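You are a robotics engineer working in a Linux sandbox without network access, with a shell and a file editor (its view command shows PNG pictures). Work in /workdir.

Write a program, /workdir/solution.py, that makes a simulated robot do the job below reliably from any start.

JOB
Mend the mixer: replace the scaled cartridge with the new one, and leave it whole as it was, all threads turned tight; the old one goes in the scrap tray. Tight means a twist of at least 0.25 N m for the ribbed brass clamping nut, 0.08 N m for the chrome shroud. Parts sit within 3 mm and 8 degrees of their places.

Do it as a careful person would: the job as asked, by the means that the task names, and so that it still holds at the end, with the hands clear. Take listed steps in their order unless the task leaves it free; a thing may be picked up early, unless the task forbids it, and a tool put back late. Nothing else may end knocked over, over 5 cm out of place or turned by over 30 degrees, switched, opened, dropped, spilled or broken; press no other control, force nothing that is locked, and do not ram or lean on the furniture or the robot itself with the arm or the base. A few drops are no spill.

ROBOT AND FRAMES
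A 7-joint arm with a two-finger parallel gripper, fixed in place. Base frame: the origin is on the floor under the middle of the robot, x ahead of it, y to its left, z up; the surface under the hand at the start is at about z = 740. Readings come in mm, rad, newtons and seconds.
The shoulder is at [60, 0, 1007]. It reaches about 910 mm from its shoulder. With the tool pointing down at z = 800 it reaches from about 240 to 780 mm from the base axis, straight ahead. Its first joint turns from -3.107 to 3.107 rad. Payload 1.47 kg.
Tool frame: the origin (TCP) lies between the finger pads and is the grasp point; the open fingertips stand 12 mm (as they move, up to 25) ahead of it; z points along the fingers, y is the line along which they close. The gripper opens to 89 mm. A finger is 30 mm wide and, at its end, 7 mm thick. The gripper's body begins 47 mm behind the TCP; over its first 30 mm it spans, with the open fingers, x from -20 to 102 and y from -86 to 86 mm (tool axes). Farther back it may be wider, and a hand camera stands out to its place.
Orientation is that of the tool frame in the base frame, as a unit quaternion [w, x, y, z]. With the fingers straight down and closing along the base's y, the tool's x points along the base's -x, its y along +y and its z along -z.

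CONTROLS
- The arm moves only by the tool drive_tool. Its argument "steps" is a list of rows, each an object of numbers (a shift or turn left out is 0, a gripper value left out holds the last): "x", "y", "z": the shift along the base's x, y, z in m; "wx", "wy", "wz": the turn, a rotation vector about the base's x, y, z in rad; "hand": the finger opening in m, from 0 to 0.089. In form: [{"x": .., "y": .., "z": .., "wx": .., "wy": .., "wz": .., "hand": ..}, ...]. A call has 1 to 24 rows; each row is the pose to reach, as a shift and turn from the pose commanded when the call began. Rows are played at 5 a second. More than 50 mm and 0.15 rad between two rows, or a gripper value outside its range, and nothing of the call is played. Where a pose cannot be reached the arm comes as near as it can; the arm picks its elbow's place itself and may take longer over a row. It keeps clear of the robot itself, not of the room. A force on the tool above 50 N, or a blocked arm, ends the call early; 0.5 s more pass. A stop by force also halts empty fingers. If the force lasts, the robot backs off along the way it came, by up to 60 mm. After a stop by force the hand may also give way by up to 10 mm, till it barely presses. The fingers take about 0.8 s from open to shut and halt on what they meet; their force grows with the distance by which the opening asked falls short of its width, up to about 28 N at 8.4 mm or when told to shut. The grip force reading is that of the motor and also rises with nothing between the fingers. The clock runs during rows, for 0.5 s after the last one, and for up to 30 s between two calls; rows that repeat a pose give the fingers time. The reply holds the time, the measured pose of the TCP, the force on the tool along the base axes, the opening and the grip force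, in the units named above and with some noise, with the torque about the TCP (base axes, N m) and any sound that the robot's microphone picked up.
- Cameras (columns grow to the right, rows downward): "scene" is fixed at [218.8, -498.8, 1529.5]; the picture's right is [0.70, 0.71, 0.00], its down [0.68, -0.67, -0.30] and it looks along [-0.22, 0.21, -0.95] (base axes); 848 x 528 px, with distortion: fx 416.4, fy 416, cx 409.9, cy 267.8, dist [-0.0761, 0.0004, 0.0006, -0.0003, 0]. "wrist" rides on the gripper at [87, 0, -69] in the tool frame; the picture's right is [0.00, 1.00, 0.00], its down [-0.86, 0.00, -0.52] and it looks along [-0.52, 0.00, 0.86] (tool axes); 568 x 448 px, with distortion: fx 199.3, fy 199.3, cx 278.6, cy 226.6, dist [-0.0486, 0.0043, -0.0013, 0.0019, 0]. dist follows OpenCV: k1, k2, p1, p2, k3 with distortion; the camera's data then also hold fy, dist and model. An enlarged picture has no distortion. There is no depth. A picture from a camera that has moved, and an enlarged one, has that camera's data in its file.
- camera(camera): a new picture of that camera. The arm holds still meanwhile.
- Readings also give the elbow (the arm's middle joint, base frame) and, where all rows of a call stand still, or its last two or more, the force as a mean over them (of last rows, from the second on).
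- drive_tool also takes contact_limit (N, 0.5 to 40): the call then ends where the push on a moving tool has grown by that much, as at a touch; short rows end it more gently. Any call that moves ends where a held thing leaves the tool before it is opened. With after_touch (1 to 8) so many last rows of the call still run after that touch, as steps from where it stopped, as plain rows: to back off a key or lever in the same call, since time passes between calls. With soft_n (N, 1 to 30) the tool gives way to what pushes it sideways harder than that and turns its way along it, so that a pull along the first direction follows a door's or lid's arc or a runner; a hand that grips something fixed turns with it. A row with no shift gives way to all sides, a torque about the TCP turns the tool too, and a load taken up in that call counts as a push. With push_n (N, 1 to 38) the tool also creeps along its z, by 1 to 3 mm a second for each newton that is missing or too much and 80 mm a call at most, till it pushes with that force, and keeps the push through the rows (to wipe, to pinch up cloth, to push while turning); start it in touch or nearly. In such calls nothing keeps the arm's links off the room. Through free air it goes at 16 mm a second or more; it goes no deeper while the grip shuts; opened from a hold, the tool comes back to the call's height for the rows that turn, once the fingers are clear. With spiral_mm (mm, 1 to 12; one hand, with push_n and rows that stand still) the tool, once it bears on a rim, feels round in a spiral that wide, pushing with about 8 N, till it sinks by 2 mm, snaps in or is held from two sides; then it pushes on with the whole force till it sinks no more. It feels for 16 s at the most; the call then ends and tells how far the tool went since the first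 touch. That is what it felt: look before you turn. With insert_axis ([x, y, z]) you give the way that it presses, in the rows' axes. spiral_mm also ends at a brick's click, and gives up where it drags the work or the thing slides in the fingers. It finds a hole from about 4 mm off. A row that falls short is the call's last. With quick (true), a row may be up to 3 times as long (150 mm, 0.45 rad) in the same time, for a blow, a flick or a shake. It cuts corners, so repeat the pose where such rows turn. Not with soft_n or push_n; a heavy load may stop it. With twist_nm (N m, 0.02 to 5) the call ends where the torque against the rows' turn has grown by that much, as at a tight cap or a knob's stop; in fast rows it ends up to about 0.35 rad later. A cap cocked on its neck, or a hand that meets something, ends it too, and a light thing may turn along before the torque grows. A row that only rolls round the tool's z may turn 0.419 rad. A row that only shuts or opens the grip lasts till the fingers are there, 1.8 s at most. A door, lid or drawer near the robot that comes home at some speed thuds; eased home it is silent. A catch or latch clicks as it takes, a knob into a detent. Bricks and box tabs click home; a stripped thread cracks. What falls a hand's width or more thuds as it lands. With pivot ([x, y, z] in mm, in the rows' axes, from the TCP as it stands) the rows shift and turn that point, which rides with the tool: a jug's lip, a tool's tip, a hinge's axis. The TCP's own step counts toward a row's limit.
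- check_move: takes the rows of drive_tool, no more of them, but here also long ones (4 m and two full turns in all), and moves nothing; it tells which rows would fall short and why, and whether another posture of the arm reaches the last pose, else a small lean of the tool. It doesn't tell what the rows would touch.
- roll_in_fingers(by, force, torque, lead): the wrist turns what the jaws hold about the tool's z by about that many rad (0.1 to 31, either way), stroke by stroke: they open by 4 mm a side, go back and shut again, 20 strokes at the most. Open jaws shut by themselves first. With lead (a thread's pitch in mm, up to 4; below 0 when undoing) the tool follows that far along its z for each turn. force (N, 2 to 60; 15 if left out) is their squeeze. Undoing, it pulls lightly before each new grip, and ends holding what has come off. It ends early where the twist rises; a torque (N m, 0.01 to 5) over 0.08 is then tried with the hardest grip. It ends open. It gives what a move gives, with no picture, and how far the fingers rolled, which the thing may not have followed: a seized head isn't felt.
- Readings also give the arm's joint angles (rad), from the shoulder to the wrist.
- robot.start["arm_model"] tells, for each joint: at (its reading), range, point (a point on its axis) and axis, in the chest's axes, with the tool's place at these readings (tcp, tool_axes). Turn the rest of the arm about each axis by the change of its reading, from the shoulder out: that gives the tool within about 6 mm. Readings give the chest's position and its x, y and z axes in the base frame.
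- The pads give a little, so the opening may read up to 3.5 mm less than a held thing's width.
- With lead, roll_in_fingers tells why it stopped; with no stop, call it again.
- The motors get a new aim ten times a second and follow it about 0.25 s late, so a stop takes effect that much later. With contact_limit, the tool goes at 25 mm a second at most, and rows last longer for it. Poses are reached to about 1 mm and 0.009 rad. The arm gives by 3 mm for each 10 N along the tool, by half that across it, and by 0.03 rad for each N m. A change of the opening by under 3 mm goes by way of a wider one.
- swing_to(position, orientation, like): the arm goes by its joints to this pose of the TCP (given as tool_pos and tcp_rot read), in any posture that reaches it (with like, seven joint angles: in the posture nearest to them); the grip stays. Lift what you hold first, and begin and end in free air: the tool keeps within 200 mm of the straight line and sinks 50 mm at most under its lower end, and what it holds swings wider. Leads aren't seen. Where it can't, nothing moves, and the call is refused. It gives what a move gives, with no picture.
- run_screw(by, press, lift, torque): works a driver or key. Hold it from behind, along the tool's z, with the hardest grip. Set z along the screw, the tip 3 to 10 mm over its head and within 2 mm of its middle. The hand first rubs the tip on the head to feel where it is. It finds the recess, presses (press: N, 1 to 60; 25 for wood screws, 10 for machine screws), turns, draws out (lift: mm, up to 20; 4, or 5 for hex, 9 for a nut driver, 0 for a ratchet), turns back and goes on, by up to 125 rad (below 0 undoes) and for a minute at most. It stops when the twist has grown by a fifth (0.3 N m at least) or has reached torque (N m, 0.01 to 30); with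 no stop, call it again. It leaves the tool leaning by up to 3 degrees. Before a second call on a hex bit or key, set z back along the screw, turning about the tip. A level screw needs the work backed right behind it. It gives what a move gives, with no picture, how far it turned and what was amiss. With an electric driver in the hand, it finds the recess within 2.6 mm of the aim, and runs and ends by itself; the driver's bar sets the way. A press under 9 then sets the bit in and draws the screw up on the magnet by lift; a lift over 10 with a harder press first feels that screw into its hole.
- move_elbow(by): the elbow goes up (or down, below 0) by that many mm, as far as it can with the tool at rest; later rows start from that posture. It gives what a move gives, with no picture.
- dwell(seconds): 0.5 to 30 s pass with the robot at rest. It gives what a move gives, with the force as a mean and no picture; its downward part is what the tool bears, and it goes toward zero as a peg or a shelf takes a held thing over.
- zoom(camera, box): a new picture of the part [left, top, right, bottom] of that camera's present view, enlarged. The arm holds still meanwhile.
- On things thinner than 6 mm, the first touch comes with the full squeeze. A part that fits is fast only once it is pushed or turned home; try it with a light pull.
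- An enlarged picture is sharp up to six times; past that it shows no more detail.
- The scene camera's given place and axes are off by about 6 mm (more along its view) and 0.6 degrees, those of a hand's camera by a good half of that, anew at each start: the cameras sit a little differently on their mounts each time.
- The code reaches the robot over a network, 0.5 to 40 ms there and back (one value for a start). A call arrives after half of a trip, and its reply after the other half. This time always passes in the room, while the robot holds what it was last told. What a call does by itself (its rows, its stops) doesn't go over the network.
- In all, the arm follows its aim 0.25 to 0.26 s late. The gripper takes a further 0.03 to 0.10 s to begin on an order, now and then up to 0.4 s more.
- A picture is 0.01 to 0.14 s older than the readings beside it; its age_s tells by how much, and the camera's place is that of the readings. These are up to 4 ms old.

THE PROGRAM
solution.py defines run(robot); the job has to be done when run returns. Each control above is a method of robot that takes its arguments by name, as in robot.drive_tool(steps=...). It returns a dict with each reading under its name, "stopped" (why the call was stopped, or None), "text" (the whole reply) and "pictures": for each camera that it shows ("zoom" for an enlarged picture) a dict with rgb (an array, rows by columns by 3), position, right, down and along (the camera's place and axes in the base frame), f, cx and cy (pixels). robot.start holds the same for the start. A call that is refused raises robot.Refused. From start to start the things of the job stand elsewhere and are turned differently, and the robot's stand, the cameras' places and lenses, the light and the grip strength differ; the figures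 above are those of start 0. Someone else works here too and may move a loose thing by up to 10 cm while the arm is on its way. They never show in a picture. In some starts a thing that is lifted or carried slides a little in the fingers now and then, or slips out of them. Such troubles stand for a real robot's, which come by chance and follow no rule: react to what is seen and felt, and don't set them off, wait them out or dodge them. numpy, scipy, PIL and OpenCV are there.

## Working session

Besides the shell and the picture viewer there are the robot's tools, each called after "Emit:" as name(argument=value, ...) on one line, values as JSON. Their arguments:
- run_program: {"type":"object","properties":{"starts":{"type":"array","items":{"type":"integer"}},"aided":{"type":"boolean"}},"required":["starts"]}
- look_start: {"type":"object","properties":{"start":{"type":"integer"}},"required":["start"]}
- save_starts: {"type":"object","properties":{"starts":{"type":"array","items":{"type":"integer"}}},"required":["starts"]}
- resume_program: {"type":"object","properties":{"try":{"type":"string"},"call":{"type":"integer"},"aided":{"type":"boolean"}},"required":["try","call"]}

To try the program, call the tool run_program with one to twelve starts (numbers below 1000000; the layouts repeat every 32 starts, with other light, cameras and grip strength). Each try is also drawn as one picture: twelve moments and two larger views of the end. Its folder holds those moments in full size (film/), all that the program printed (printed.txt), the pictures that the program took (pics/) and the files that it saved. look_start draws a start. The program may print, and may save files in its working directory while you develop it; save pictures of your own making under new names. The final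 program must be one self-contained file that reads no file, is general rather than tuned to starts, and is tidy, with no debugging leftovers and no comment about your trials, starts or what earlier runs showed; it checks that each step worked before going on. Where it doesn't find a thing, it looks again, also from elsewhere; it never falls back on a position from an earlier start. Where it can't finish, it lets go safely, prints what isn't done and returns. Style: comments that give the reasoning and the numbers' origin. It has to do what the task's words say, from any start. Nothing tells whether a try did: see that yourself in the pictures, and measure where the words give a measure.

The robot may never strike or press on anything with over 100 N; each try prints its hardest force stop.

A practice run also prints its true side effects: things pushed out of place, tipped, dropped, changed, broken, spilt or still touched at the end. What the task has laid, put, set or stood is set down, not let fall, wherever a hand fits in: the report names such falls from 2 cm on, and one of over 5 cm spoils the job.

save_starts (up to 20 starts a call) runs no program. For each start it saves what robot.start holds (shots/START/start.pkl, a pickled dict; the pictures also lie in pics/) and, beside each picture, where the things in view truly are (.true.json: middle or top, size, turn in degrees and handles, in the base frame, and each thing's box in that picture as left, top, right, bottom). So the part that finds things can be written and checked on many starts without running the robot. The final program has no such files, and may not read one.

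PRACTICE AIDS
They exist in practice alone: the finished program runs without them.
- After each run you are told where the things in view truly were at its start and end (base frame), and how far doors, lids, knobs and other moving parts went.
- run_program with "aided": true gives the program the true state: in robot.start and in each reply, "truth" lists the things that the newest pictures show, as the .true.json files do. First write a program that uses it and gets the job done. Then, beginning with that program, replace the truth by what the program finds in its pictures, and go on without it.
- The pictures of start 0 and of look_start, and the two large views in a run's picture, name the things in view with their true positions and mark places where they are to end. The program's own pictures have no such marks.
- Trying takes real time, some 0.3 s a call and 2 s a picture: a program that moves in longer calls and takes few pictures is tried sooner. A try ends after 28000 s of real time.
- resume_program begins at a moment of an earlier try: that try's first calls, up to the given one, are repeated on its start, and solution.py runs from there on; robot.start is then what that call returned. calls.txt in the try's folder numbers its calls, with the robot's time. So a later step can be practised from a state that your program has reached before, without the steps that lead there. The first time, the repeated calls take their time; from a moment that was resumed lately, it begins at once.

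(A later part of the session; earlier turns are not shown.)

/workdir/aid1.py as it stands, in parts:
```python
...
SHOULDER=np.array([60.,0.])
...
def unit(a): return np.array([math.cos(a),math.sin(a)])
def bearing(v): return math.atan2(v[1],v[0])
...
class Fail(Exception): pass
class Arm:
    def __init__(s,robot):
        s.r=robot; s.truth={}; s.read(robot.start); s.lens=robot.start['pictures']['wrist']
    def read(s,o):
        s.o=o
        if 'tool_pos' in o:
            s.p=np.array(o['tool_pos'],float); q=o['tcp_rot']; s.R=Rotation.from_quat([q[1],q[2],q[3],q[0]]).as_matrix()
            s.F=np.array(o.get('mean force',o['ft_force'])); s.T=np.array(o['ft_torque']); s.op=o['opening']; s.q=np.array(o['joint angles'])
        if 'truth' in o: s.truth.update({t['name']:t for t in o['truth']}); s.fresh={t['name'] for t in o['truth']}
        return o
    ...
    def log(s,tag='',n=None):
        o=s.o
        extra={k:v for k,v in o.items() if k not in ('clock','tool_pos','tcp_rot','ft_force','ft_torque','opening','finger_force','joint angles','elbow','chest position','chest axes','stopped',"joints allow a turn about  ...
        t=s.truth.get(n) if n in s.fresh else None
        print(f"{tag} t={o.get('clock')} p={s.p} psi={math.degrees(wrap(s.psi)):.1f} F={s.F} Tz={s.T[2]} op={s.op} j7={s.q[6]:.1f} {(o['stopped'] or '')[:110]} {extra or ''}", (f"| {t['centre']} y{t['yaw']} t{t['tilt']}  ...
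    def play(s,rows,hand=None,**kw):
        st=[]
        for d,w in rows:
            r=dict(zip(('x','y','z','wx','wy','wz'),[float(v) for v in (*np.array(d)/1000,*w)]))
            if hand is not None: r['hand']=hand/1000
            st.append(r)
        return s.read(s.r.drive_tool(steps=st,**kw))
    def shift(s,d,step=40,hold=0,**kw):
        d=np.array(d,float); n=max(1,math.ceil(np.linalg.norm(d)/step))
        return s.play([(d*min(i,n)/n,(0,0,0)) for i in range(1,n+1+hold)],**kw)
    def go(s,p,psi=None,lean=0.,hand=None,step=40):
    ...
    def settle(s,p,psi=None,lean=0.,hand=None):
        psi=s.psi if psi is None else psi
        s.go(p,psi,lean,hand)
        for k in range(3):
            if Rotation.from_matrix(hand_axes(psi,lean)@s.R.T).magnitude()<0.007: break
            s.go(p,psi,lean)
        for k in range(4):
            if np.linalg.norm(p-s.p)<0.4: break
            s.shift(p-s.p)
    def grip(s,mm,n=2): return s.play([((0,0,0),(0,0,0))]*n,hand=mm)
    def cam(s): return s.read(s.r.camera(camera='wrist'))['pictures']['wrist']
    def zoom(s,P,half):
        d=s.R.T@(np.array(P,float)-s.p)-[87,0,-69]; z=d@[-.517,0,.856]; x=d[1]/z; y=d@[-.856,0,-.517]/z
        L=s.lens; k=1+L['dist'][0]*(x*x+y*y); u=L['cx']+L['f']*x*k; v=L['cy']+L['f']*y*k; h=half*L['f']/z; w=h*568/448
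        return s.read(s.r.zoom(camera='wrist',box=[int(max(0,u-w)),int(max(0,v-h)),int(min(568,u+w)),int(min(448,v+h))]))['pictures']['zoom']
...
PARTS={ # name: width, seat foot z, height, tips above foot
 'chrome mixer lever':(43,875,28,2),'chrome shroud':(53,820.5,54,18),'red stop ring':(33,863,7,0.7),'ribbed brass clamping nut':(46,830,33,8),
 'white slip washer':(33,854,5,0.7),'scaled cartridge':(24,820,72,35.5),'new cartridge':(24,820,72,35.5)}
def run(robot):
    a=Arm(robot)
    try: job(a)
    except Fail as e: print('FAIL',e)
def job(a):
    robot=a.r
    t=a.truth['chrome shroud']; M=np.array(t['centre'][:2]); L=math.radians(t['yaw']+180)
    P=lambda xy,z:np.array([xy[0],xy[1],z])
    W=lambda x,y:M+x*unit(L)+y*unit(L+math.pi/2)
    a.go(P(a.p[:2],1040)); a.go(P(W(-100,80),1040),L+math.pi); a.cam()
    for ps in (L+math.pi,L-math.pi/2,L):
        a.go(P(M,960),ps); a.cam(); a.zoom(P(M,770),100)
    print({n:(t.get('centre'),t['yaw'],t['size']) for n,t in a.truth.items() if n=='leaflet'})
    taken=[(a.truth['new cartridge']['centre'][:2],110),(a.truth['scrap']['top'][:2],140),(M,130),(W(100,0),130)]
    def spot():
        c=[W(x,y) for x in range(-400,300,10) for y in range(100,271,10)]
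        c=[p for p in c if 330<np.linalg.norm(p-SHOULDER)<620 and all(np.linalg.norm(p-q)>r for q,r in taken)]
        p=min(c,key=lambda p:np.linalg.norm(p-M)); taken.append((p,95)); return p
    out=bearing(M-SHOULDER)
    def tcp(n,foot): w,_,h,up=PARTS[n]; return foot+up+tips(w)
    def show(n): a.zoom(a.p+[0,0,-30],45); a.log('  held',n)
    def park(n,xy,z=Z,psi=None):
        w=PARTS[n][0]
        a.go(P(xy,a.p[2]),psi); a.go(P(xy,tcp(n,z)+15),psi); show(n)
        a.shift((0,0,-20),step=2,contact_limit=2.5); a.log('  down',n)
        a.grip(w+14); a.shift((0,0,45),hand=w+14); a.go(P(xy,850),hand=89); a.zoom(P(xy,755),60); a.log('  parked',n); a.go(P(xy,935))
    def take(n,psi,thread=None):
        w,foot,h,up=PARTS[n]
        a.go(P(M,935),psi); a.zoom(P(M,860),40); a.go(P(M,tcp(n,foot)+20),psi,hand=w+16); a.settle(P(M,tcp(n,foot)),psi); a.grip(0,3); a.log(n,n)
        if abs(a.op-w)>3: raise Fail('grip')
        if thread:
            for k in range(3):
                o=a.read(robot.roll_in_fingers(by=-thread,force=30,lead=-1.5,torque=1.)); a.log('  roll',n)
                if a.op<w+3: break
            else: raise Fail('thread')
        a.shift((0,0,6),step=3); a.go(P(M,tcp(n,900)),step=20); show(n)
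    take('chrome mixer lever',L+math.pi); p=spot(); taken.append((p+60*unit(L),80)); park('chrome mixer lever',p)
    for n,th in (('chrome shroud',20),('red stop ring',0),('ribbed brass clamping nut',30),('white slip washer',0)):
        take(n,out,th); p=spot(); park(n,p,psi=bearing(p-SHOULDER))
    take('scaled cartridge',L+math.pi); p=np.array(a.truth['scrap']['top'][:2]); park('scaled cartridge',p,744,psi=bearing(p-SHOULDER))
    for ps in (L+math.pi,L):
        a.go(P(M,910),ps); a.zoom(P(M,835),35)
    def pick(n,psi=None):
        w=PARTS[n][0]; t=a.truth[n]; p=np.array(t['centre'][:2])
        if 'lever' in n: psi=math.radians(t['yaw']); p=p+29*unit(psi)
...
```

```bash
cd /workdir; cut -c1-230 runs/010_start2/printed.txt
```

```text
{'leaflet': ([622.0, -788.0, 873.0], -164.0, [420.0, 193.0, 265.0])}
chrome mixer lever t=23.8 p=[ 350.4 -515.6  900.7] psi=-179.8 F=[-0.2  1.5  0.5] Tz=0.01 op=43.0 j7=2.1   | [379.0, -515.0, 891.0] y-180.0 t3 [873.0, 909.0]
  held t=None p=[ 349.2 -515.8  925.6] psi=-179.9 F=[-0.5  0.  -1.1] Tz=0.03 op=43.0 j7=2.1  {'3.15 times; it has an f, cx and cy of its own': ''} | [378.0, -516.0, 916.0] y-180.0 t3 [897.0, 934.0]
  held t=None p=[ 281.2 -404.2  780.8] psi=-179.9 F=[-0.2  0.  -1.3] Tz=-0.01 op=43.0 j7=2.1  {'3.15 times; it has an f, cx and cy of its own': ''} | [310.0, -404.0, 771.0] y-180.0 t3 [752.0, 789.0]
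  down t=31.4 p=[ 280.8 -404.9  765.3] psi=-179.9 F=[ 0.2 -0.4  0.3] Tz=0.01 op=43.0 j7=2.1 stopped in row 10: the force on the tool changed by as much as was asked; the commanded pose now lies on the r {'stopped in row 10': "the 
  parked t=None p=[ 279.4 -405.1  850.9] psi=-179.9 F=[-1.2  0.4 -0.1] Tz=-0.02 op=89.0 j7=2.1  {'3.44 times; it has an f, cx and cy of its own': ''} | [309.0, -405.0, 756.0] y180.0 t0 [740.0, 771.0]
chrome shroud t=46.1 p=[ 350.1 -515.2  861.3] psi=-60.7 F=[-0.1  0.1  0.3] Tz=0.0 op=53.6 j7=0.1   | [350.0, -515.0, 847.0] y180.0 t0 [820.0, 875.0]
  roll t=109.8 p=[ 350.  -514.4  870.2] psi=120.1 F=[-0.2  0.6 -0.8] Tz=-0.03 op=53.6 j7=-3.0 it has come off its thread and is still held {'fingers rolled': -15.708, 'strokes': 6} | [350.0, -514.0, 855.0] y1.0 t0 [827.0, 882.0]
  held t=None p=[ 350.5 -514.6  941.3] psi=120.1 F=[-0.6  0.6 -0.7] Tz=0.01 op=53.6 j7=-3.0  {'3.16 times; it has an f, cx and cy of its own': ''} | [350.0, -515.0, 926.0] y1.0 t0 [898.0, 953.0]
  held t=None p=[ 420.3 -384.4  795.4] psi=-47.2 F=[-0.5  0.4 -0.2] Tz=0.0 op=53.6 j7=0.0  {'3.15 times; it has an f, cx and cy of its own': ''} | [421.0, -385.0, 780.0] y-164.0 t0 [753.0, 807.0]
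  down t=122.6 p=[ 420.7 -384.5  782.8] psi=-47.2 F=[-0.6  0.4  0.4] Tz=0.0 op=53.6 j7=0.0 stopped in row 9: the force on the tool changed by as much as was asked; the commanded pose now lies on the ro {'stopped in row 9': "the fo
  parked t=None p=[ 420.6 -385.2  850.5] psi=-47.3 F=[ 0.5 -0.1 -0.1] Tz=-0.02 op=89.0 j7=0.0  {'3.41 times; it has an f, cx and cy of its own': ''} | [421.0, -385.0, 767.0] y-164.0 t0 [740.0, 794.0]
red stop ring t=132.9 p=[ 349.8 -514.8  888.4] psi=-60.5 F=[ 0.1  0.1 -0.2] Tz=0.0 op=32.9 j7=-0.0   | [350.0, -515.0, 866.0] y180.0 t0 [863.0, 870.0]
  held t=None p=[ 349.9 -514.9  926.1] psi=-60.5 F=[-0.1 -0.3 -0.8] Tz=0.01 op=32.9 j7=-0.0  {'3.14 times; it has an f, cx and cy of its own': ''} | [350.0, -515.0, 904.0] y180.0 t0 [900.0, 907.0]
  held t=None p=[ 179.3 -415.7  781.3] psi=-73.7 F=[-0.1  0.7  0.2] Tz=0.0 op=32.9 j7=-0.0  {'3.16 times; it has an f, cx and cy of its own': ''} | [179.0, -416.0, 759.0] y167.0 t0 [755.0, 763.0]
  down t=140.8 p=[ 179.6 -415.3  765.4] psi=-73.7 F=[ 0.5 -0.7  0.4] Tz=0.0 op=32.9 j7=-0.1 stopped in row 10: the force on the tool changed by as much as was asked; the commanded pose now lies on the r {'stopped in row 10': "the 
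  parked t=None p=[ 179.3 -414.2  850.2] psi=-73.7 F=[0.1 0.  0.3] Tz=-0.02 op=89.2 j7=-0.0  {'3.41 times; it has an f, cx and cy of its own': ''} | [180.0, -415.0, 743.0] y166.0 t0 [740.0, 747.0]
ribbed brass clamping nut t=153.2 p=[ 350.2 -515.2  861.9] psi=-60.4 F=[-0.2 -0.   0. ] Tz=-0.11 op=46.8 j7=-0.0   | [350.0, -515.0, 846.0] y-180.0 t0 [830.0, 863.0]
  roll t=219.1 p=[ 350.3 -515.2  865.7] psi=120.0 F=[0.4 0.1 0. ] Tz=0.03 op=70.0 j7=-3.1  {'fingers rolled': -15.708, 'strokes': 6} | [350.0, -515.0, 850.0] y0.0 t0 [834.0, 867.0]
  roll t=250.0 p=[ 349.5 -515.3  871.3] psi=100.1 F=[ 0.1 -0.1  0. ] Tz=-0.02 op=46.6 j7=-2.8 it has come off its thread and is still held {'fingers rolled': -5.934, 'strokes': 3} | [350.0, -515.0, 856.0] y-20.0 t0 [839.0, 873.0]
  held t=None p=[ 350.6 -515.1  931.8] psi=100.1 F=[-0.3  0.  -1.2] Tz=0.03 op=46.6 j7=-2.8  {'3.15 times; it has an f, cx and cy of its own': ''} | [351.0, -515.0, 917.0] y-20.0 t0 [900.0, 933.0]
  held t=None p=[ 350.6 -315.3  786.5] psi=-47.2 F=[ 0.5 -0.1 -0.5] Tz=0.01 op=46.6 j7=0.0  {'3.14 times; it has an f, cx and cy of its own': ''} | [350.0, -315.0, 767.0] y-167.0 t0 [750.0, 784.0]
  down t=263.3 p=[ 350.7 -315.4  776.3] psi=-47.2 F=[-0.3  0.1 -0.2] Tz=0.01 op=46.6 j7=0.0 stopped in row 7: the force on the tool changed by as much as was asked; the commanded pose now lies on the ro {'stopped in row 7': "the f
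  parked t=None p=[ 350.5 -315.9  850.6] psi=-47.3 F=[ 0.2 -0.1 -0.5] Tz=0.05 op=88.6 j7=0.0  {'3.44 times; it has an f, cx and cy of its own': ''} | [350.0, -315.0, 756.0] y-167.0 t0 [740.0, 773.0]
white slip washer t=272.7 p=[ 350.  -515.2  879.2] psi=-60.8 F=[ 0.1 -0.   0. ] Tz=0.04 op=33.1 j7=-0.0   | [350.0, -515.0, 857.0] y180.0 t0 [854.0, 859.0]
  held t=None p=[ 349.5 -513.8  924.2] psi=-60.8 F=[ 0.1 -0.2 -0.2] Tz=-0.01 op=33.1 j7=-0.0  {'3.14 times; it has an f, cx and cy of its own': ''} | [349.0, -514.0, 901.0] y180.0 t0 [899.0, 904.0]
  held t=None p=[ 521.5 -405.4  780.7] psi=-41.5 F=[ 0.8  0.  -0.7] Tz=0.0 op=33.1 j7=0.0  {'3.15 times; it has an f, cx and cy of its own': ''} | [521.0, -405.0, 758.0] y-161.0 t1 [755.0, 761.0]
  down t=281.0 p=[ 521.6 -405.2  765.4] psi=-41.5 F=[-0.1 -0.2  0.8] Tz=-0.01 op=33.1 j7=0.0 stopped in row 10: the force on the tool changed by as much as was asked; the commanded pose now lies on the r {'stopped in row 10': "the
  parked t=None p=[ 518.5 -405.   850.3] psi=-41.5 F=[-1.1  0.5  0.2] Tz=0.02 op=88.8 j7=0.0  {'3.38 times; it has an f, cx and cy of its own': ''} | [522.0, -405.0, 742.0] y-161.0 t0 [740.0, 745.0]
scaled cartridge t=297.4 p=[ 350.7 -515.9  880.9] psi=180.0 F=[0.2 0.6 0.6] Tz=0.0 op=24.2 j7=1.9   | [350.0, -514.0, 856.0] y180.0 t1 [820.0, 893.0]
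  held t=None p=[ 350.  -514.9  960.7] psi=180.0 F=[-0.2 -0.3 -0.6] Tz=0.0 op=24.2 j7=2.0  {'3.15 times; it has an f, cx and cy of its own': ''} | [349.0, -514.0, 936.0] y180.0 t1 [900.0, 972.0]
  held t=None p=[  57.9 -535.8  819.7] psi=-90.4 F=[ 0.5  0.2 -1. ] Tz=-0.01 op=24.2 j7=-0.2  {'3.15 times; it has an f, cx and cy of its own': ''} | [56.0, -537.0, 795.0] y-91.0 t1 [759.0, 831.0]
  down t=308.2 p=[  57.1 -535.1  805. ] psi=-90.4 F=[ 1.  -0.1  0.5] Tz=0.0 op=24.2 j7=-0.2 stopped in row 9: the force on the tool changed by as much as was asked; the commanded pose now lies on the ro {'stopped in row 9': "the f
  parked t=None p=[  56.9 -535.4  849.6] psi=-90.0 F=[ 0.6  0.9 -0.3] Tz=0.03 op=88.8 j7=-0.1  {'3.41 times; it has an f, cx and cy of its own': ''} | [56.0, -536.0, 780.0] y-91.0 t0 [744.0, 816.0]
pick new cartridge t=333.4 p=[ 273.9 -604.4  801.2] psi=-1.1 F=[ 0.2 -0.3  0.7] Tz=0.0 op=24.3 j7=-1.2   | [274.0, -606.0, 776.0] y-1.0 t0 [740.0, 812.0]
  held t=None p=[ 273.2 -604.9  960.6] psi=-1.1 F=[ 0.  -0.8 -0.1] Tz=-0.02 op=24.3 j7=-1.2  {'3.15 times; it has an f, cx and cy of its own': ''} | [273.0, -606.0, 935.0] y-1.0 t1 [899.0, 971.0]
  held t=None p=[ 349.8 -515.4  911.2] psi=-179.7 F=[ 0.4 -0.3 -1. ] Tz=0.02 op=24.3 j7=1.9  {'3.16 times; it has an f, cx and cy of its own': ''} | [350.0, -514.0, 886.0] y-179.0 t0 [850.0, 922.0]
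  in t=351.8 p=[ 350.1 -515.2  881.4] psi=-179.7 F=[0.1 0.2 0.1] Tz=0.01 op=24.3 j7=1.9 stopped in row 18: the force on the tool changed by as much as was asked; the commanded pose now lies on the r {'stopped in row 18': "the forc
   short by 0.7866666666666333
  push t=353.3 p=[ 350.2 -515.4  881.3] psi=-179.8 F=[-2.6  4.5 11.8] Tz=-0.01 op=24.3 j7=1.9   | [350.0, -514.0, 856.0] y-179.0 t0 [820.0, 892.0]
  left t=None p=[ 349.7 -515.2  925.1] psi=-179.7 F=[ 0.5  0.3 -0.7] Tz=0.0 op=37.3 j7=1.9  {'4.42 times; it has an f, cx and cy of its own': ''} | [350.0, -514.0, 856.0] y-179.0 t0 [820.0, 892.0]
pick white slip washer t=373.6 p=[ 522. -405.  766.] psi=-131.0 F=[ 0.   0.  -0.2] Tz=0.01 op=33.1 j7=1.4   | [522.0, -405.0, 743.0] y-161.0 t0 [741.0, 746.0]
pick white slip washer t=381.3 p=[ 521.9 -405.2  765.5] psi=-41.5 F=[0.1 0.1 0.1] Tz=-0.02 op=33.5 j7=-0.0   | [522.0, -405.0, 743.0] y-161.0 t0 [740.0, 745.0]
STOP t=384.0 p=[ 522.9 -403.8  919.4] psi=-41.5 F=[ 0.5 -0.2  1.6] Tz=0.01 op=0.0 j7=-0.0 stopped in row 5: the held thing left the tool; the commanded pose is now the measured one {'heard': 'thud', 'stopped in row 5': 'the held t
FAIL stopped in row 5: the held thing left the tool; the commanded pose is now the measured one
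```

```bash
cd /workdir; cat > lg.sh <<'E'
#!/bin/bash
sed -E "s/\{'[0-9.]+ times; it has[^}]*\}//; s/\{'stopped in row[^}]*\}//; s/stopped in row [0-9]+: the force on the tool changed[^|{]*/TOUCH /; s/  +/ /g; s/t=None //" runs/$1/printed.txt
E
chmod +x lg.sh; ./lg.sh 010_start12 | grep -v "held\|parked\|down" | sed -n '3,60p' | cut -c1-250; ./lg.sh 010_start3 | grep "roll\|shroud"| cut -c1-200; ls runs/010_start2/pics | tail -8; ls runs/010_start3/film
```

```text
chrome shroud t=47.9 p=[ 400.5 -515.7 860.9] psi=-56.8 F=[-0.5 -0.2 0.3] Tz=0.01 op=54.0 j7=0.0 | [400.0, -515.0, 847.0] y-180.0 t0 [820.0, 875.0]
red stop ring t=120.0 p=[ 399.7 -515.1 888.8] psi=-56.4 F=[ 0. 0.1 -0.1] Tz=-0.04 op=33.2 j7=-0.0 | [400.0, -515.0, 866.0] y-179.0 t0 [863.0, 870.0]
ribbed brass clamping nut t=141.0 p=[ 400.3 -515.2 861.9] psi=-56.6 F=[-0.1 -0. 0.1] Tz=-0.06 op=47.2 j7=-0.0 | [400.0, -515.0, 846.0] y-180.0 t0 [830.0, 863.0]
 roll t=207.0 p=[ 399.9 -515.3 865.7] psi=113.6 F=[-0. 0. -0.1] Tz=-0.02 op=70.2 j7=-2.9 {'fingers rolled': -15.533, 'strokes': 6} | [400.0, -515.0, 850.0] y-8.0 t0 [834.0, 867.0]
white slip washer t=277.8 p=[ 400.2 -515. 880. ] psi=-56.2 F=[0.2 0.1 0.1] Tz=0.02 op=33.6 j7=-0.0 | [400.0, -515.0, 857.0] y-179.0 t0 [854.0, 859.0]
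scaled cartridge t=300.5 p=[ 400.5 -514.6 880.7] psi=180.0 F=[0.1 0.1 0.3] Tz=0.0 op=23.8 j7=2.1 | [400.0, -513.0, 856.0] y-180.0 t0 [820.0, 892.0]
pick new cartridge t=337.3 p=[ 185.8 -486.3 799.6] psi=88.8 F=[-0.2 -0.1 0.1] Tz=0.03 op=23.9 j7=-2.7 | [187.0, -487.0, 776.0] y89.0 t0 [740.0, 812.0]
 in t=356.8 p=[ 400.6 -514.9 892.6] psi=179.8 F=[0.7 0.5 0.2] Tz=-0.06 op=23.7 j7=2.2 TOUCH | [400.0, -514.0, 869.0] y-173.0 t0 [833.0, 905.0]
 short by 11.986666666666679
 push t=366.8 p=[ 400.5 -514.2 879.5] psi=178.5 F=[-2.5 3.5 11.4] Tz=0.0 op=24.1 j7=2.2 | [400.0, -513.0, 856.0] y-176.0 t1 [820.0, 892.0]
 left p=[ 398.3 -514. 925.8] psi=178.6 F=[ 0.2 -0.2 -0.2] Tz=-0.01 op=37.6 j7=2.2 | [400.0, -514.0, 856.0] y-176.0 t0 [820.0, 892.0]
pick white slip washer t=385.1 p=[ 301.4 -304.6 765.6] psi=-141.6 F=[ 0. -0.1 0.1] Tz=-0.03 op=33.4 j7=1.6 | [302.0, -304.0, 743.0] y-175.0 t0 [740.0, 745.0]
pick white slip washer t=395.6 p=[ 302.2 -304.5 765.8] psi=-51.6 F=[0. 0. 0.3] Tz=0.0 op=33.8 j7=0.1 | [302.0, -304.0, 743.0] y-175.0 t0 [740.0, 745.0]
 in t=409.1 p=[ 401.5 -515.4 880. ] psi=-56.6 F=[-1.8 -0.4 0.6] Tz=-0.03 op=33.8 j7=0.1 TOUCH | [401.0, -515.0, 857.0] y-180.0 t0 [854.0, 859.0]
 short by 0.4399999999999409
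 left p=[ 399.3 -516.9 934.4] psi=-56.6 F=[ 0.2 0.4 -0.6] Tz=-0.04 op=46.8 j7=0.1 | [401.0, -515.0, 856.0] y-177.0 t0 [854.0, 859.0]
pick ribbed brass clamping nut t=424.2 p=[ 227.7 -383.9 770.4] psi=-156.2 F=[-0.1 0.1 -0.1] Tz=0.0 op=46.4 j7=1.6 | [229.0, -384.0, 757.0] y-6.0 t0 [740.0, 773.0]
pick ribbed brass clamping nut t=435.6 p=[ 228.6 -383.2 772. ] psi=-66.1 F=[0.1 0.1 0.1] Tz=-0.02 op=46.4 j7=0.1 | [229.0, -384.0, 757.0] y-6.0 t0 [740.0, 773.0]
 in t=448.5 p=[ 399.5 -514.3 883.8] psi=-56.8 F=[-0.4 -0.6 -0.8] Tz=-0.01 op=46.4 j7=0.1 | [400.0, -515.0, 868.0] y3.0 t0 [852.0, 885.0]
 in t=451.2 p=[ 399.8 -514.7 866.6] psi=-56.8 F=[ 0.3 -0.3 0.5] Tz=0.0 op=46.4 j7=0.1 TOUCH | [400.0, -515.0, 851.0] y3.0 t0 [834.0, 867.0]
 short by 5.149999999999977
 roll t=516.3 p=[ 399.4 -514.5 862.8] psi=133.0 F=[ 0.1 0.1 -0.1] Tz=0.0 op=70.0 j7=2.7 {'fingers rolled': 18.675, 'strokes': 7} | [400.0, -515.0, 846.0] y13.0 t0 [830.0, 863.0]
None
 roll t=537.7 p=[ 399.9 -514.8 863.5] psi=-68.0 F=[ 0.1 -0.2 -0.2] Tz=0.01 op=70.0 j7=0.1 the twist at the wrist rose to the torque asked for {'fingers rolled': 0.192, 'strokes': 2} | [400.0, -515.0, 846.0] y-9.0 t0 [830.0, 863.0]
the twist at the wrist rose to the torque asked for
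 regrip t=539.2 p=[ 399.9 -514.8 863.5] psi=-68.0 F=[-0. -0.1 0.1] Tz=0.1 op=46.5 j7=0.1 | [400.0, -515.0, 846.0] y-9.0 t0 [830.0, 863.0]
 twist t=540.3 p=[ 399.9 -514.8 863.5] psi=-68.0 F=[0.1 0.2 0.5] Tz=0.08 op=46.5 j7=0.1 | [400.0, -515.0, 846.0] y-9.0 t0 [830.0, 863.0]
 twist t=541.4 p=[ 399.9 -514.8 863.5] psi=-68.1 F=[-2.1 1.9 0.9] Tz=0.19 op=46.5 j7=0.1 | [400.0, -515.0, 846.0] y-9.0 t0 [830.0, 863.0]
 twist t=542.5 p=[ 399.9 -514.9 863.5] psi=-68.1 F=[-2.5 2.5 1.2] Tz=0.1 op=46.5 j7=0.1 | [400.0, -515.0, 846.0] y-9.0 t0 [830.0, 863.0]
 twist t=543.7 p=[ 399.9 -514.9 863.5] psi=-68.2 F=[-1.9 2.3 1.4] Tz=0.3 op=46.5 j7=0.1 | [400.0, -515.0, 846.0] y-9.0 t0 [830.0, 863.0]
 twist t=544.8 p=[ 399.9 -514.9 863.5] psi=-68.4 F=[-2.8 2.1 2. ] Tz=0.17 op=46.5 j7=0.1 | [400.0, -515.0, 846.0] y-9.0 t0 [830.0, 863.0]
 left p=[ 397.8 -512.8 936.8] psi=-69.1 F=[ 1.4 -0.2 0.1] Tz=0.0 op=60.1 j7=0.1 | [400.0, -515.0, 846.0] y-9.0 t0 [830.0, 863.0]
pick red stop ring t=559.6 p=[ 401.5 -316.5 765.9] psi=-132.5 F=[-0.1 0.1 -0.4] Tz=-0.02 op=33.1 j7=1.4 | [402.0, -316.0, 744.0] y-166.0 t0 [741.0, 748.0]
pick red stop ring t=570.8 p=[ 401.4 -315.6 764.9] psi=-42.6 F=[-0.1 -0.1 -0.1] Tz=-0.01 op=33.2 j7=-0.0 | [402.0, -316.0, 744.0] y-165.0 t0 [740.0, 747.0]
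 in t=583.5 p=[ 400.1 -513.8 887.9] psi=-56.9 F=[ 0.3 -0.4 0.4] Tz=-0.02 op=33.2 j7=-0.1 TOUCH | [401.0, -515.0, 866.0] y-179.0 t0 [863.0, 870.0]
 short by -0.6600000000000819
 left p=[ 400.7 -514.9 933.9] psi=-56.9 F=[0.7 0.1 0.7] Tz=-0.02 op=46.9 j7=-0.1 | [401.0, -515.0, 866.0] y-179.0 t0 [863.0, 870.0]
pick chrome shroud t=596.4 p=[ 471.1 -385.2 780.5] psi=-133.1 F=[ 0. 0. -0.2] Tz=0.01 op=54.0 j7=1.4 | [471.0, -385.0, 767.0] y13.0 t0 [740.0, 795.0]
pick chrome shroud t=606.1 p=[ 471. -385.3 780.4] psi=-43.2 F=[ 0.1 -0. -0.1] Tz=-0.03 op=53.9 j7=-0.0 | [471.0, -385.0, 767.0] y13.0 t0 [740.0, 795.0]
 in t=618.7 p=[ 400.4 -515. 890.2] psi=-56.5 F=[ 0.3 0.9 -0.9] Tz=-0.02 op=53.9 j7=-0.1 | [400.0, -515.0, 877.0] y0.0 t0 [850.0, 905.0]
 in t=622.3 p=[ 400.2 -515.3 862.8] psi=-56.5 F=[0.1 0.2 0.1] Tz=-0.02 op=53.9 j7=-0.1 TOUCH | [400.0, -515.0, 850.0] y0.0 t0 [822.0, 877.0]
 short by 1.8999999999999773
 roll t=660.2 p=[ 399.6 -515.2 860.6] psi=-177.6 F=[-0.5 0.3 0.2] Tz=0.0 op=67.2 j7=1.9 the twist at the wrist rose to the torque asked for {'fingers rolled': 8.587, 'strokes': 5} | [400.0, -515.0, 847.0] y-177.0 t0 [820.0, 875.0]
the twist at the wrist rose to the torque asked for
 regrip t=661.8 p=[ 399.7 -515.2 860.8] psi=-177.6 F=[0. 0.1 0.1] Tz=0.0 op=53.0 j7=1.9 | [400.0, -515.0, 847.0] y-177.0 t0 [820.0, 875.0]
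 twist t=662.9 p=[ 399.7 -515.2 860.8] psi=-177.6 F=[-0.1 -0. -0.1] Tz=0.0 op=53.0 j7=1.9 | [400.0, -515.0, 847.0] y-177.0 t0 [820.0, 875.0]
 twist t=664.0 p=[ 399.7 -515.2 860.8] psi=-177.9 F=[-0.3 0.2 -0.3] Tz=0.18 op=53.0 j7=1.9 | [400.0, -515.0, 847.0] y-177.0 t0 [820.0, 875.0]
 left p=[ 398.9 -515.4 935.6] psi=-177.9 F=[ 0.4 1.1 -0.2] Tz=-0.03 op=67.1 j7=1.9 | [400.0, -515.0, 847.0] y-177.0 t0 [820.0, 875.0]
pick chrome mixer lever t=675.7 p=[ 327.9 -404.4 765.9] psi=179.9 F=[-0.2 0.4 1.6] Tz=0.04 op=43.4 j7=1.8 | [357.0, -404.0, 756.0] y180.0 t0 [740.0, 771.0]
 in t=686.5 p=[ 400. -515.2 902.4] psi=179.9 F=[ 0.2 -0.4 0.5] Tz=0.0 op=43.4 j7=1.9 TOUCH | [429.0, -515.0, 892.0] y180.0 t0 [876.0, 908.0]
 short by 1.5599999999999454
 push t=688.1 p=[ 399.9 -515.3 902.3] psi=-179.9 F=[ 0.2 4.2 11.2] Tz=0.01 op=43.4 j7=1.9 | [429.0, -515.0, 892.0] y-180.0 t0 [876.0, 908.0]
 left p=[ 399.1 -516.3 925.6] psi=180.0 F=[-0.4 -0.4 0. ] Tz=0.0 op=56.8 j7=1.9 | [430.0, -515.0, 891.0] y-179.0 t2 [874.0, 908.0]
new cartridge [400.0, -514.0, 856.0] -177.0 0 [820.0, 892.0]
chrome mixer lever [430.0, -515.0, 891.0] -179.0 2 [874.0, 908.0]
chrome shroud [400.0, -515.0, 847.0] -177.0 0 [820.0, 875.0]
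scrap None -26.0 None None
scrap tray [140.0, -601.0, 757.0] -26.0 0 [740.0, 775.0]
chrome shroud t=50.6 p=[564.2 399.8 862. ] psi=38.4 F=[-0.3 -0.6 0.9] Tz=0.02 op=53.5 j7=0.4 | [565.0, 400.0, 847.0] y-90.0 t0 [820.0, 875.0]
 roll t=86.3 p=[565.2 400.1 869.5] psi=-141.5 F=[ 0.1 0.1 -1.3] Tz=-0.02 op=53.5 j7=-2.8 it has come off its thread and is still held {'fingers rolled': -9.425, 'strokes': 4} | [565.0, 400.0, 855.0] y
 roll t=197.4 p=[564.5 400.1 866. ] psi=-141.2 F=[-0.1 -0. 0.1] Tz=-0.02 op=70.5 j7=-2.8 {'fingers rolled': -15.708, 'strokes': 6} | [565.0, 400.0, 850.0] y91.0 t0 [834.0, 867.0]
 roll t=251.6 p=[565. 401.7 868.5] psi=83.1 F=[-0.4 0. -0. ] Tz=-0.01 op=71.4 j7=-0.7 it turns too hard, or the strokes slip, at about 0.85 N m {'fingers rolled': -6.964, 'strokes': 5} | [565.0, 400.0
 roll t=281.7 p=[564.9 399.1 870.6] psi=110.5 F=[0.2 0.2 0.1] Tz=0.01 op=71.4 j7=-1.1 it turns too hard, or the strokes slip, at about 0.87 N m {'fingers rolled': -2.496, 'strokes': 4} | [565.0, 400.0
177_zoom.json
177_zoom.png
186_zoom.json
186_zoom.png
191_zoom.json
191_zoom.png
197_zoom.json
197_zoom.png
00_0s.png
01_14s.png
02_21s.png
03_32s.png
04_43s.png
05_86s.png
06_93s.png
07_105s.png
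08_119s.png
09_197s.png
10_252s.png
11_282s.png
```

```bash
cd /workdir
for s in 12 3; do ./lg.sh 010_start$s | grep  "held\|^pick\|^[a-z]" | grep -v "^short\|STOP" | python3 -c "
import sys,re
for l in sys.stdin:
    m=re.search(r'p=\[\s*(\S+)\s+(\S+)\s+(\S+)\s*\] psi=(\S+).*\| \[(\S+), (\S+), (\S+)\] y(\S+) t(\S+)',l)
    if m:
        v=list(map(float,m.groups())); print(l[:18].ljust(18),'rel %.0f %.0f %.0f yaw %.0f tilt %.0f'%(v[4]-v[0],v[5]-v[1],v[6]-v[2],(v[7]-v[3])%360,v[8]),end=' ;\n' if 0 else ' ; ')
"; echo; done; grep -n roll runs/010_start3/calls.txt
```

```text
chrome mixer lever rel 29 0 -9 yaw 0 tilt 3 ;  held p=[ 399.2 -5 rel 29 0 -9 yaw 0 tilt 3 ;  held p=[ 328.8 -4 rel 29 0 -10 yaw 0 tilt 3 ; chrome shroud t=47 rel -0 1 -14 yaw 237 tilt 0 ;  roll t=97.7 p=[ 4 rel 0 0 -14 yaw 56 tilt 0 ;  held p=[ 399.7 -5 rel 0 -0 -14 yaw 56 tilt 1 ;  held p=[ 470.5 -3 rel -0 -0 -14 yaw 56 tilt 1 ; red stop ring t=12 rel 0 0 -23 yaw 237 tilt 0 ;  held p=[ 398.7 -5 rel 0 0 -22 yaw 237 tilt 0 ;  held p=[ 400. -31 rel 0 0 -22 yaw 237 tilt 0 ; ribbed brass clamp rel -0 0 -16 yaw 237 tilt 0 ;  roll t=252.6 p=[  rel 0 -0 -16 yaw 60 tilt 1 ;  held p=[ 399.2 -5 rel -0 -0 -16 yaw 60 tilt 1 ;  held p=[ 229.5 -3 rel -0 0 -16 yaw 60 tilt 1 ; white slip washer  rel -0 0 -23 yaw 237 tilt 0 ;  held p=[ 398.7 -5 rel 0 -0 -24 yaw 237 tilt 1 ;  held p=[ 302. -30 rel 0 1 -23 yaw 237 tilt 0 ; scaled cartridge t rel -0 2 -25 yaw 0 tilt 0 ;  held p=[ 399. -51 rel -1 1 -25 yaw 0 tilt 0 ;  held p=[ 139.9 -6 rel -1 -1 -24 yaw 0 tilt 0 ; pick new cartridge rel 1 -1 -24 yaw 0 tilt 0 ;  held p=[ 183.6 -4 rel 1 0 -24 yaw 7 tilt 0 ;  held p=[ 398.9 -5 rel 0 1 -24 yaw 7 tilt 0 ;  spiral t=365.3 p= rel -0 0 -24 yaw 4 tilt 2 ; pick white slip wa rel 1 1 -23 yaw 327 tilt 0 ; pick white slip wa rel -0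 0 -23 yaw 237 tilt 0 ;  held p=[ 300.4 -3 rel -0 -0 -23 yaw 236 tilt 0 ;  held p=[ 401.2 -5 rel -0 -0 -23 yaw 236 tilt 0 ; pick ribbed brass  rel 1 -0 -13 yaw 150 tilt 0 ; pick ribbed brass  rel 0 -1 -15 yaw 60 tilt 0 ;  held p=[ 228.8 -3 rel 0 -1 -16 yaw 60 tilt 0 ;  held p=[ 400.3 -5 rel 1 -0 -15 yaw 60 tilt 0 ; pick red stop ring rel 0 0 -22 yaw 326 tilt 0 ; pick red stop ring rel 1 -0 -21 yaw 238 tilt 0 ;  held p=[ 401.5 -3 rel 0 -0 -22 yaw 238 tilt 0 ;  held p=[ 400.3 -5 rel 1 -1 -22 yaw 238 tilt 0 ; pick chrome shroud rel -0 0 -14 yaw 146 tilt 0 ; pick chrome shroud rel 0 0 -13 yaw 56 tilt 0 ;  held p=[ 473. -38 rel 0 -0 -13 yaw 56 tilt 0 ;  held p=[ 399.3 -5 rel -0 -0 -13 yaw 56 tilt 0 ; pick chrome mixer  rel 29 0 -10 yaw 0 tilt 0 ;  held p=[ 330.2 -4 rel 29 -0 -10 yaw 0 tilt 0 ;  held p=[ 398.9 -5 rel 29 -0 -10 yaw 0 tilt 0 ; 
chrome mixer lever rel 1 30 -10 yaw 0 tilt 3 ;  held p=[564.3 400 rel -0 29 -11 yaw 0 tilt 3 ;  held p=[454.8 330 rel 0 30 -10 yaw 0 tilt 3 ; chrome shroud t=50 rel 1 0 -15 yaw 232 tilt 0 ;  roll t=86.3 p=[56 rel -0 -0 -14 yaw 232 tilt 0 ;  held p=[565.1 399 rel -0 -0 -15 yaw 232 tilt 0 ;  held p=[434.2 470 rel -0 -0 -15 yaw 232 tilt 0 ; red stop ring t=11 rel 1 0 -22 yaw 232 tilt 0 ;  held p=[564.6 400 rel 0 1 -22 yaw 232 tilt 0 ;  held p=[364.1 400 rel -0 0 -22 yaw 232 tilt 0 ; ribbed brass clamp rel 0 -0 -16 yaw 231 tilt 0 ; 
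45:45 86.3 s roll_in_fingers
89:89 197.4 s roll_in_fingers
90:90 251.6 s roll_in_fingers
91:91 281.7 s roll_in_fingers
```

View /workdir/runs/010_start3/film.png

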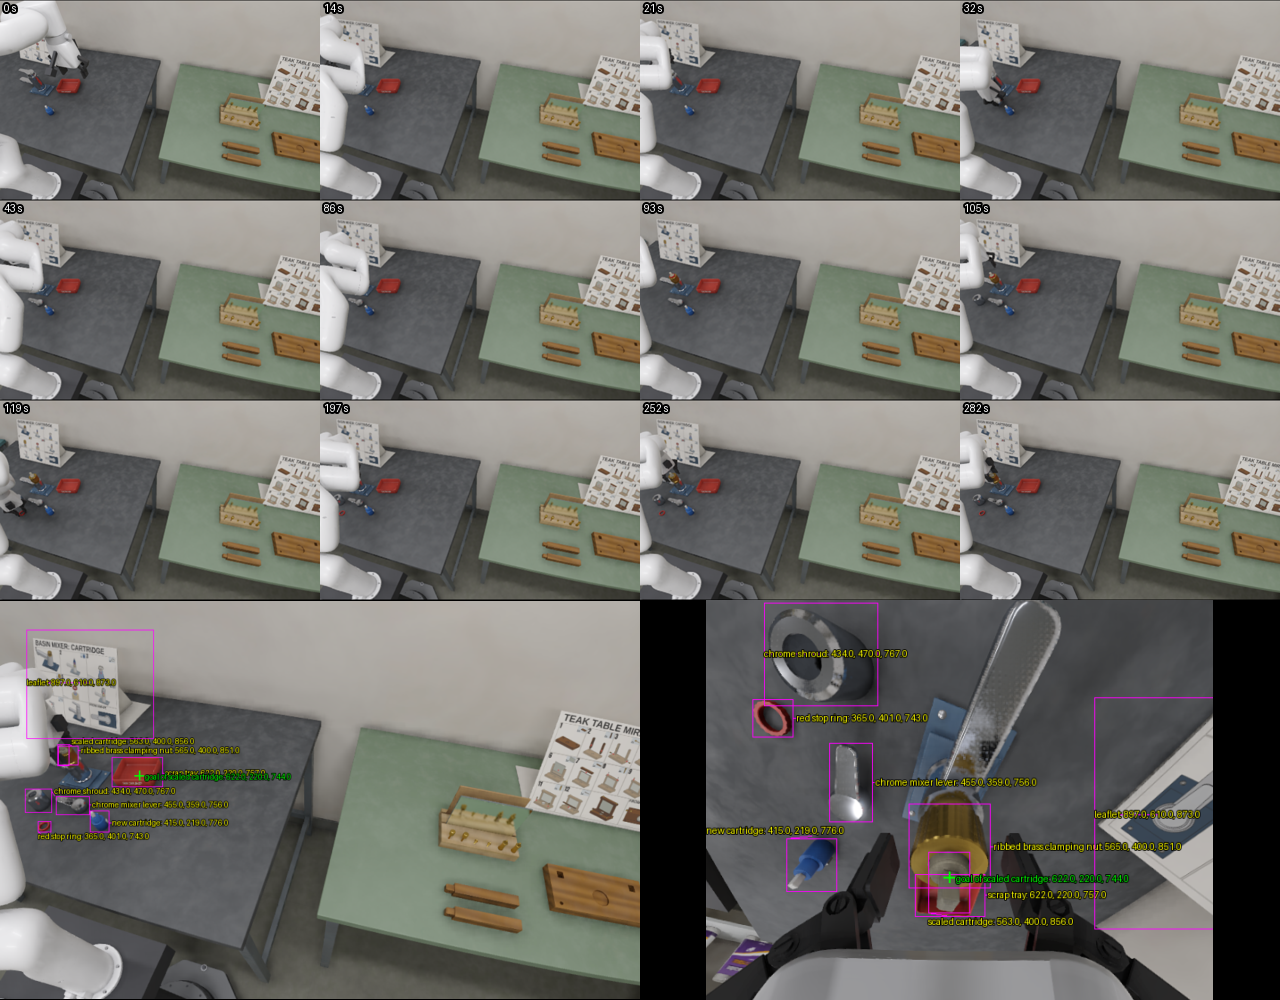

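```bash
cd /workdir; python3 - <<'E'
s=open('aid1.py').read()
i=s.index('def run(robot)')
h=s[:i].replace("s.lens=robot.start['pictures']['wrist']","s.lens=dict(f=199.3,cx=278.6,cy=226.6,dist=[-.0486])")
open('aidlib.py','w').write(h)
E
cat > exp.py <<'E'
def run(robot):
    a=Arm(robot); n='ribbed brass clamping nut'; M=np.array([565,400,0.])
    a.log('start',n)
    a.settle(M+[0,0,866]); a.grip(0,3); a.zoom(M+[0,0,850],40); a.log('grip',n)
    for k in range(5):
        a.shift((0,0,1),hold=2); a.log('pull',n)
        if a.F[2]<-10: break
    else: return
    for k in range(12):
        a.play([((0,0,0),(0,0,0.03))]*3); a.log('turn',n)
        if abs(a.T[2])>0.7: break
    for k in range(12):
        a.play([((0,0,0),(0,0,-0.03))]*3); a.log('back',n)
        if abs(a.T[2])>0.7: break
E
cat aidlib.py exp.py > solution.py
```

```text
(no output)
```

Emit:
resume_program(try="runs/010_start3", call=90, aided=true)

```text
start 3: the program crashed; ended at 166 s after 1 calls; force stops 3, the hardest at 56 N; side effects: mx worn is still touched; picture: runs/011_start3/film.png
truly, at the start (base frame, mm): new cartridge middle [415.0, 219.0, 776.0], turned 45.0 degrees; chrome mixer lever middle [565.0, 429.0, 891.0], turned -90.0 degrees; chrome shroud middle [565.0, 400.0, 847.0], turned -90.0 degrees; scrap top [622.0, 220.0, 744.0], turned -77.0 degrees
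truly, at the end (base frame, mm): new cartridge middle [415.0, 219.0, 776.0], turned 45.0 degrees; red stop ring middle [565.0, 400.0, 866.0], turned -89.0 degrees; chrome mixer lever middle [455.0, 359.0, 756.0], turned -90.0 degrees; chrome shroud middle [565.0, 400.0, 850.0], turned -89.0 degrees; scaled cartridge middle [563.0, 400.0, 856.0], turned -90.0 degrees; scrap top [622.0, 220.0, 744.0], turned -77.0 degrees; scrap tray middle [622.0, 220.0, 757.0], turned -77.0 degrees; leaflet middle [897.0, 610.0, 873.0], turned -94.0 degrees
start t=164.3 p=[590.4 394.3 998.8] psi=35.5 F=[-0.1 -0.2  0. ] Tz=-0.02 op=0.3 j7=0.1 the jaws are shut, and hold nothing {'stops so far': '2, the hardest at 56 N', 'fingers rolled': 0.0, 'strokes': 0, 'arm_model': {'at': [-0.69412, -0.31189, 0.43319, 1.97292, 0.13003, 1.45421, 2.84646], 'range': [[-3.05433, 3.05433], [-2.02458, 2.05949], [-3.05433, 3.05433], [-0.05236, 3.15905], [-3.05433, 3.05433], [-1.65806, 3.10669], [-3.05433, 3.05433]], 'point': [[60.0, 0.0, 0.0], [60.0, 0.0, 0.0], [-9.1, 57.5, 278.9], [39.9, 45.4, 293.5], [376.8, -46.4, 330.0], [376.8, -46.4, 330.0], [449.6, -68.4, 233.0]], 'axis': [[0.0, 0.0, 1.0], [0.6397, 0.7686, 0.0], [-0.2358, 0.1963, 0.9518], [0.2736, 0.9532, -0.1288], [0.9504, -0.2885, -0.1163], [0.2905, 0.9569, 0.0], [-0.0001, 0.0, -1.0]], 'slides': [False, False, False, False, False, False, False], 'tcp': [449.6, -68.4, 83.2], 'tool_axes': [[-1.0, -0.0005, 0.0001], [-0.0005, 1.0, 0.0], [-0.0001, 0.0, -1.0]]}} 
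STOP t=166.0 p=[575.6 400.8 916.9] psi=35.5 F=[-1.3 -0.6  3.6] Tz=0.01 op=0.3 j7=0.1 stopped in row 5: the force on the tool passed its limit at 55 N (the readings are from after the stop); the c {'stops so far': '3, the hardest at 56 N', 'stopped in row 5': 'the force on the tool passed its limit at 55 N (the readings are from after the stop); the commanded pose is now the measured one'} 
Traceback (most recent call last):
  File "solution.py", line 81, in run
    a.settle(M+[0,0,866]); a.grip(0,3); a.zoom(M+[0,0,850],40); a.log('grip',n)
    ~~~~~~~~^^^^^^^^^^^^^
  File "solution.py", line 61, in settle
    s.go(p,psi,lean,hand)
    ~~~~^^^^^^^^^^^^^^^^^
  File "solution.py", line 58, in go
    if o['stopped']: s.log('STOP'); raise Fail(o['stopped'])
                                    ^^^^^^^^^^^^^^^^^^^^^^^^
<run_path>.Fail: stopped in row 5: the force on the tool passed its limit at 55 N (the readings are from after the stop); the commanded pose is now the measured one
```

```bash
cd /workdir; ./lg.sh 011_start3 | cut -c1-200
```

```text
start t=164.3 p=[590.4 394.3 998.8] psi=35.5 F=[-0.1 -0.2 0. ] Tz=-0.02 op=0.3 j7=0.1 the jaws are shut, and hold nothing {'stops so far': '2, the hardest at 56 N', 'fingers rolled': 0.0, 'strokes': 0
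STOP t=166.0 p=[575.6 400.8 916.9] psi=35.5 F=[-1.3 -0.6 3.6] Tz=0.01 op=0.3 j7=0.1 stopped in row 5: the force on the tool passed its limit at 55 N (the readings are from after the stop); the c {'sto
Traceback (most recent call last):
 File "solution.py", line 81, in run
 a.settle(M+[0,0,866]); a.grip(0,3); a.zoom(M+[0,0,850],40); a.log('grip',n)
 ~~~~~~~~^^^^^^^^^^^^^
 File "solution.py", line 61, in settle
 s.go(p,psi,lean,hand)
 ~~~~^^^^^^^^^^^^^^^^^
 File "solution.py", line 58, in go
 if o['stopped']: s.log('STOP'); raise Fail(o['stopped'])
 ^^^^^^^^^^^^^^^^^^^^^^^^
<run_path>.Fail: stopped in row 5: the force on the tool passed its limit at 55 N (the readings are from after the stop); the commanded pose is now the measured one
```

```bash
cd /workdir; python3 - <<'E'
s=open('aid1.py').read()
i=s.index("    take('chrome mixer lever'")
h=s[:i]
h=h.replace("""            for k in range(3):
                o=a.read(robot.roll_in_fingers(by=-thread,force=30,lead=-1.5,torque=1.)); a.log('  roll',n)
                if a.op<w+3: break
            else: raise Fail('thread')
""","            undo(n)\n")
h=h.replace("    for ps in (L+math.pi,L-math.pi/2,L):\n        a.go(P(M,960),ps); a.cam(); a.zoom(P(M,770),100)\n","")
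h=h.replace("a.go(P(M,935),psi); a.zoom(P(M,860),40);","psi=out-2.6 if thread else psi; a.go(P(M,935),psi); a.zoom(P(M,860),40);")
h+='''
    def brief(n):
        t=a.truth[n]; return f"[{t['yaw']:.0f} z{t['centre'][2]:.0f}/{a.p[2]:.1f} F{a.F[2]:.1f} T{a.T[2]:.2f}]"
    def turn(ang,dz=0,hold=0,step=0.4,**kw):
        k=math.ceil(abs(ang)/step)
        return a.play([((0,0,(dz+1.5*ang/6.283)*min(i,k)/k),(0,0,ang*min(i,k)/k)) for i in range(1,k+1+hold)],**kw)
    def back(n,to):
        w=PARTS[n][0]; a.grip(w+12,1); z=a.p[2]; ang=a.q[6]-to; k=math.ceil(abs(ang)/0.4)
        a.play([((0,0,0),(0,0,ang*i/k)) for i in range(1,k+1)]); a.shift(P(M,z)-a.p); a.grip(0,2)
    def undo(n):
        s=''
        for k in range(10):
            turn(0.01 if k<6 else 0.03,hold=1); s+=brief(n)
        print(n,'break',s)
        for stroke in range(8):
            a.shift((0,0,1.2),hold=2); s=brief(n)
            for k in range(4):
                turn(1.2,hold=2); s+=brief(n)
            z=a.p[2]; a.shift((0,0,1.5),hold=2); s+=' pull'+brief(n); print(s)
            if a.F[2]>-3:
                a.shift((0,0,2),hold=2); print('more',brief(n))
                if a.F[2]>-4: return
            a.shift((0,0,z-1.2-a.p[2])); back(n,2.5)
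        raise Fail('stuck')
    def tighten(n,tq):
        for stroke in range(7):
            back(n,-2.5); a.shift((0,0,-1),hold=2); s=brief(n)
            for k in range(4):
                o=turn(-1.2,hold=2,step=0.15,twist_nm=0.12); s+=brief(n)
                if o['stopped']: break
            print(s,o['stopped'])
            if o['stopped']: break
            a.shift((0,0,1))
        s=''
        for k in range(30):
            turn(-0.02,hold=1); s+=brief(n)
            if a.T[2]>tq: break
        print('tight',s)
    take('chrome mixer lever',L+math.pi); p=spot(); taken.append((p+60*unit(L),80)); park('chrome mixer lever',p)
    for n,th in (('chrome shroud',20),('red stop ring',0),('ribbed brass clamping nut',30)):
        take(n,out,th)
        if th:
            for rep in range(1 if 'shroud' in n else 2):
                a.go(P(M,tcp(n,900)),out); a.settle(P(M,tcp(n,896)),out); a.shift((0,0,tcp(n,PARTS[n][1])+15-a.p[2]),step=5,contact_limit=4); a.shift((0,0,-16),step=2,contact_limit=4); a.log('on',n)
                if rep==0: tighten(n,0.45 if 'nut' in n else 0.2)
                else:
                    for k in range(3):
                        o=a.read(robot.roll_in_fingers(by=31,force=25,lead=1.5,torque=0.5)); a.log('  roll',n)
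                        if o['stopped']: break
                    a.grip(0)
                back(n,2.5); undo(n); a.shift((0,0,6),step=3); a.go(P(M,tcp(n,900)),step=20)
        p=spot(); park(n,p,psi=bearing(p-SHOULDER))
'''
open('solution.py','w').write(h)
E
```

```text
(no output)
```

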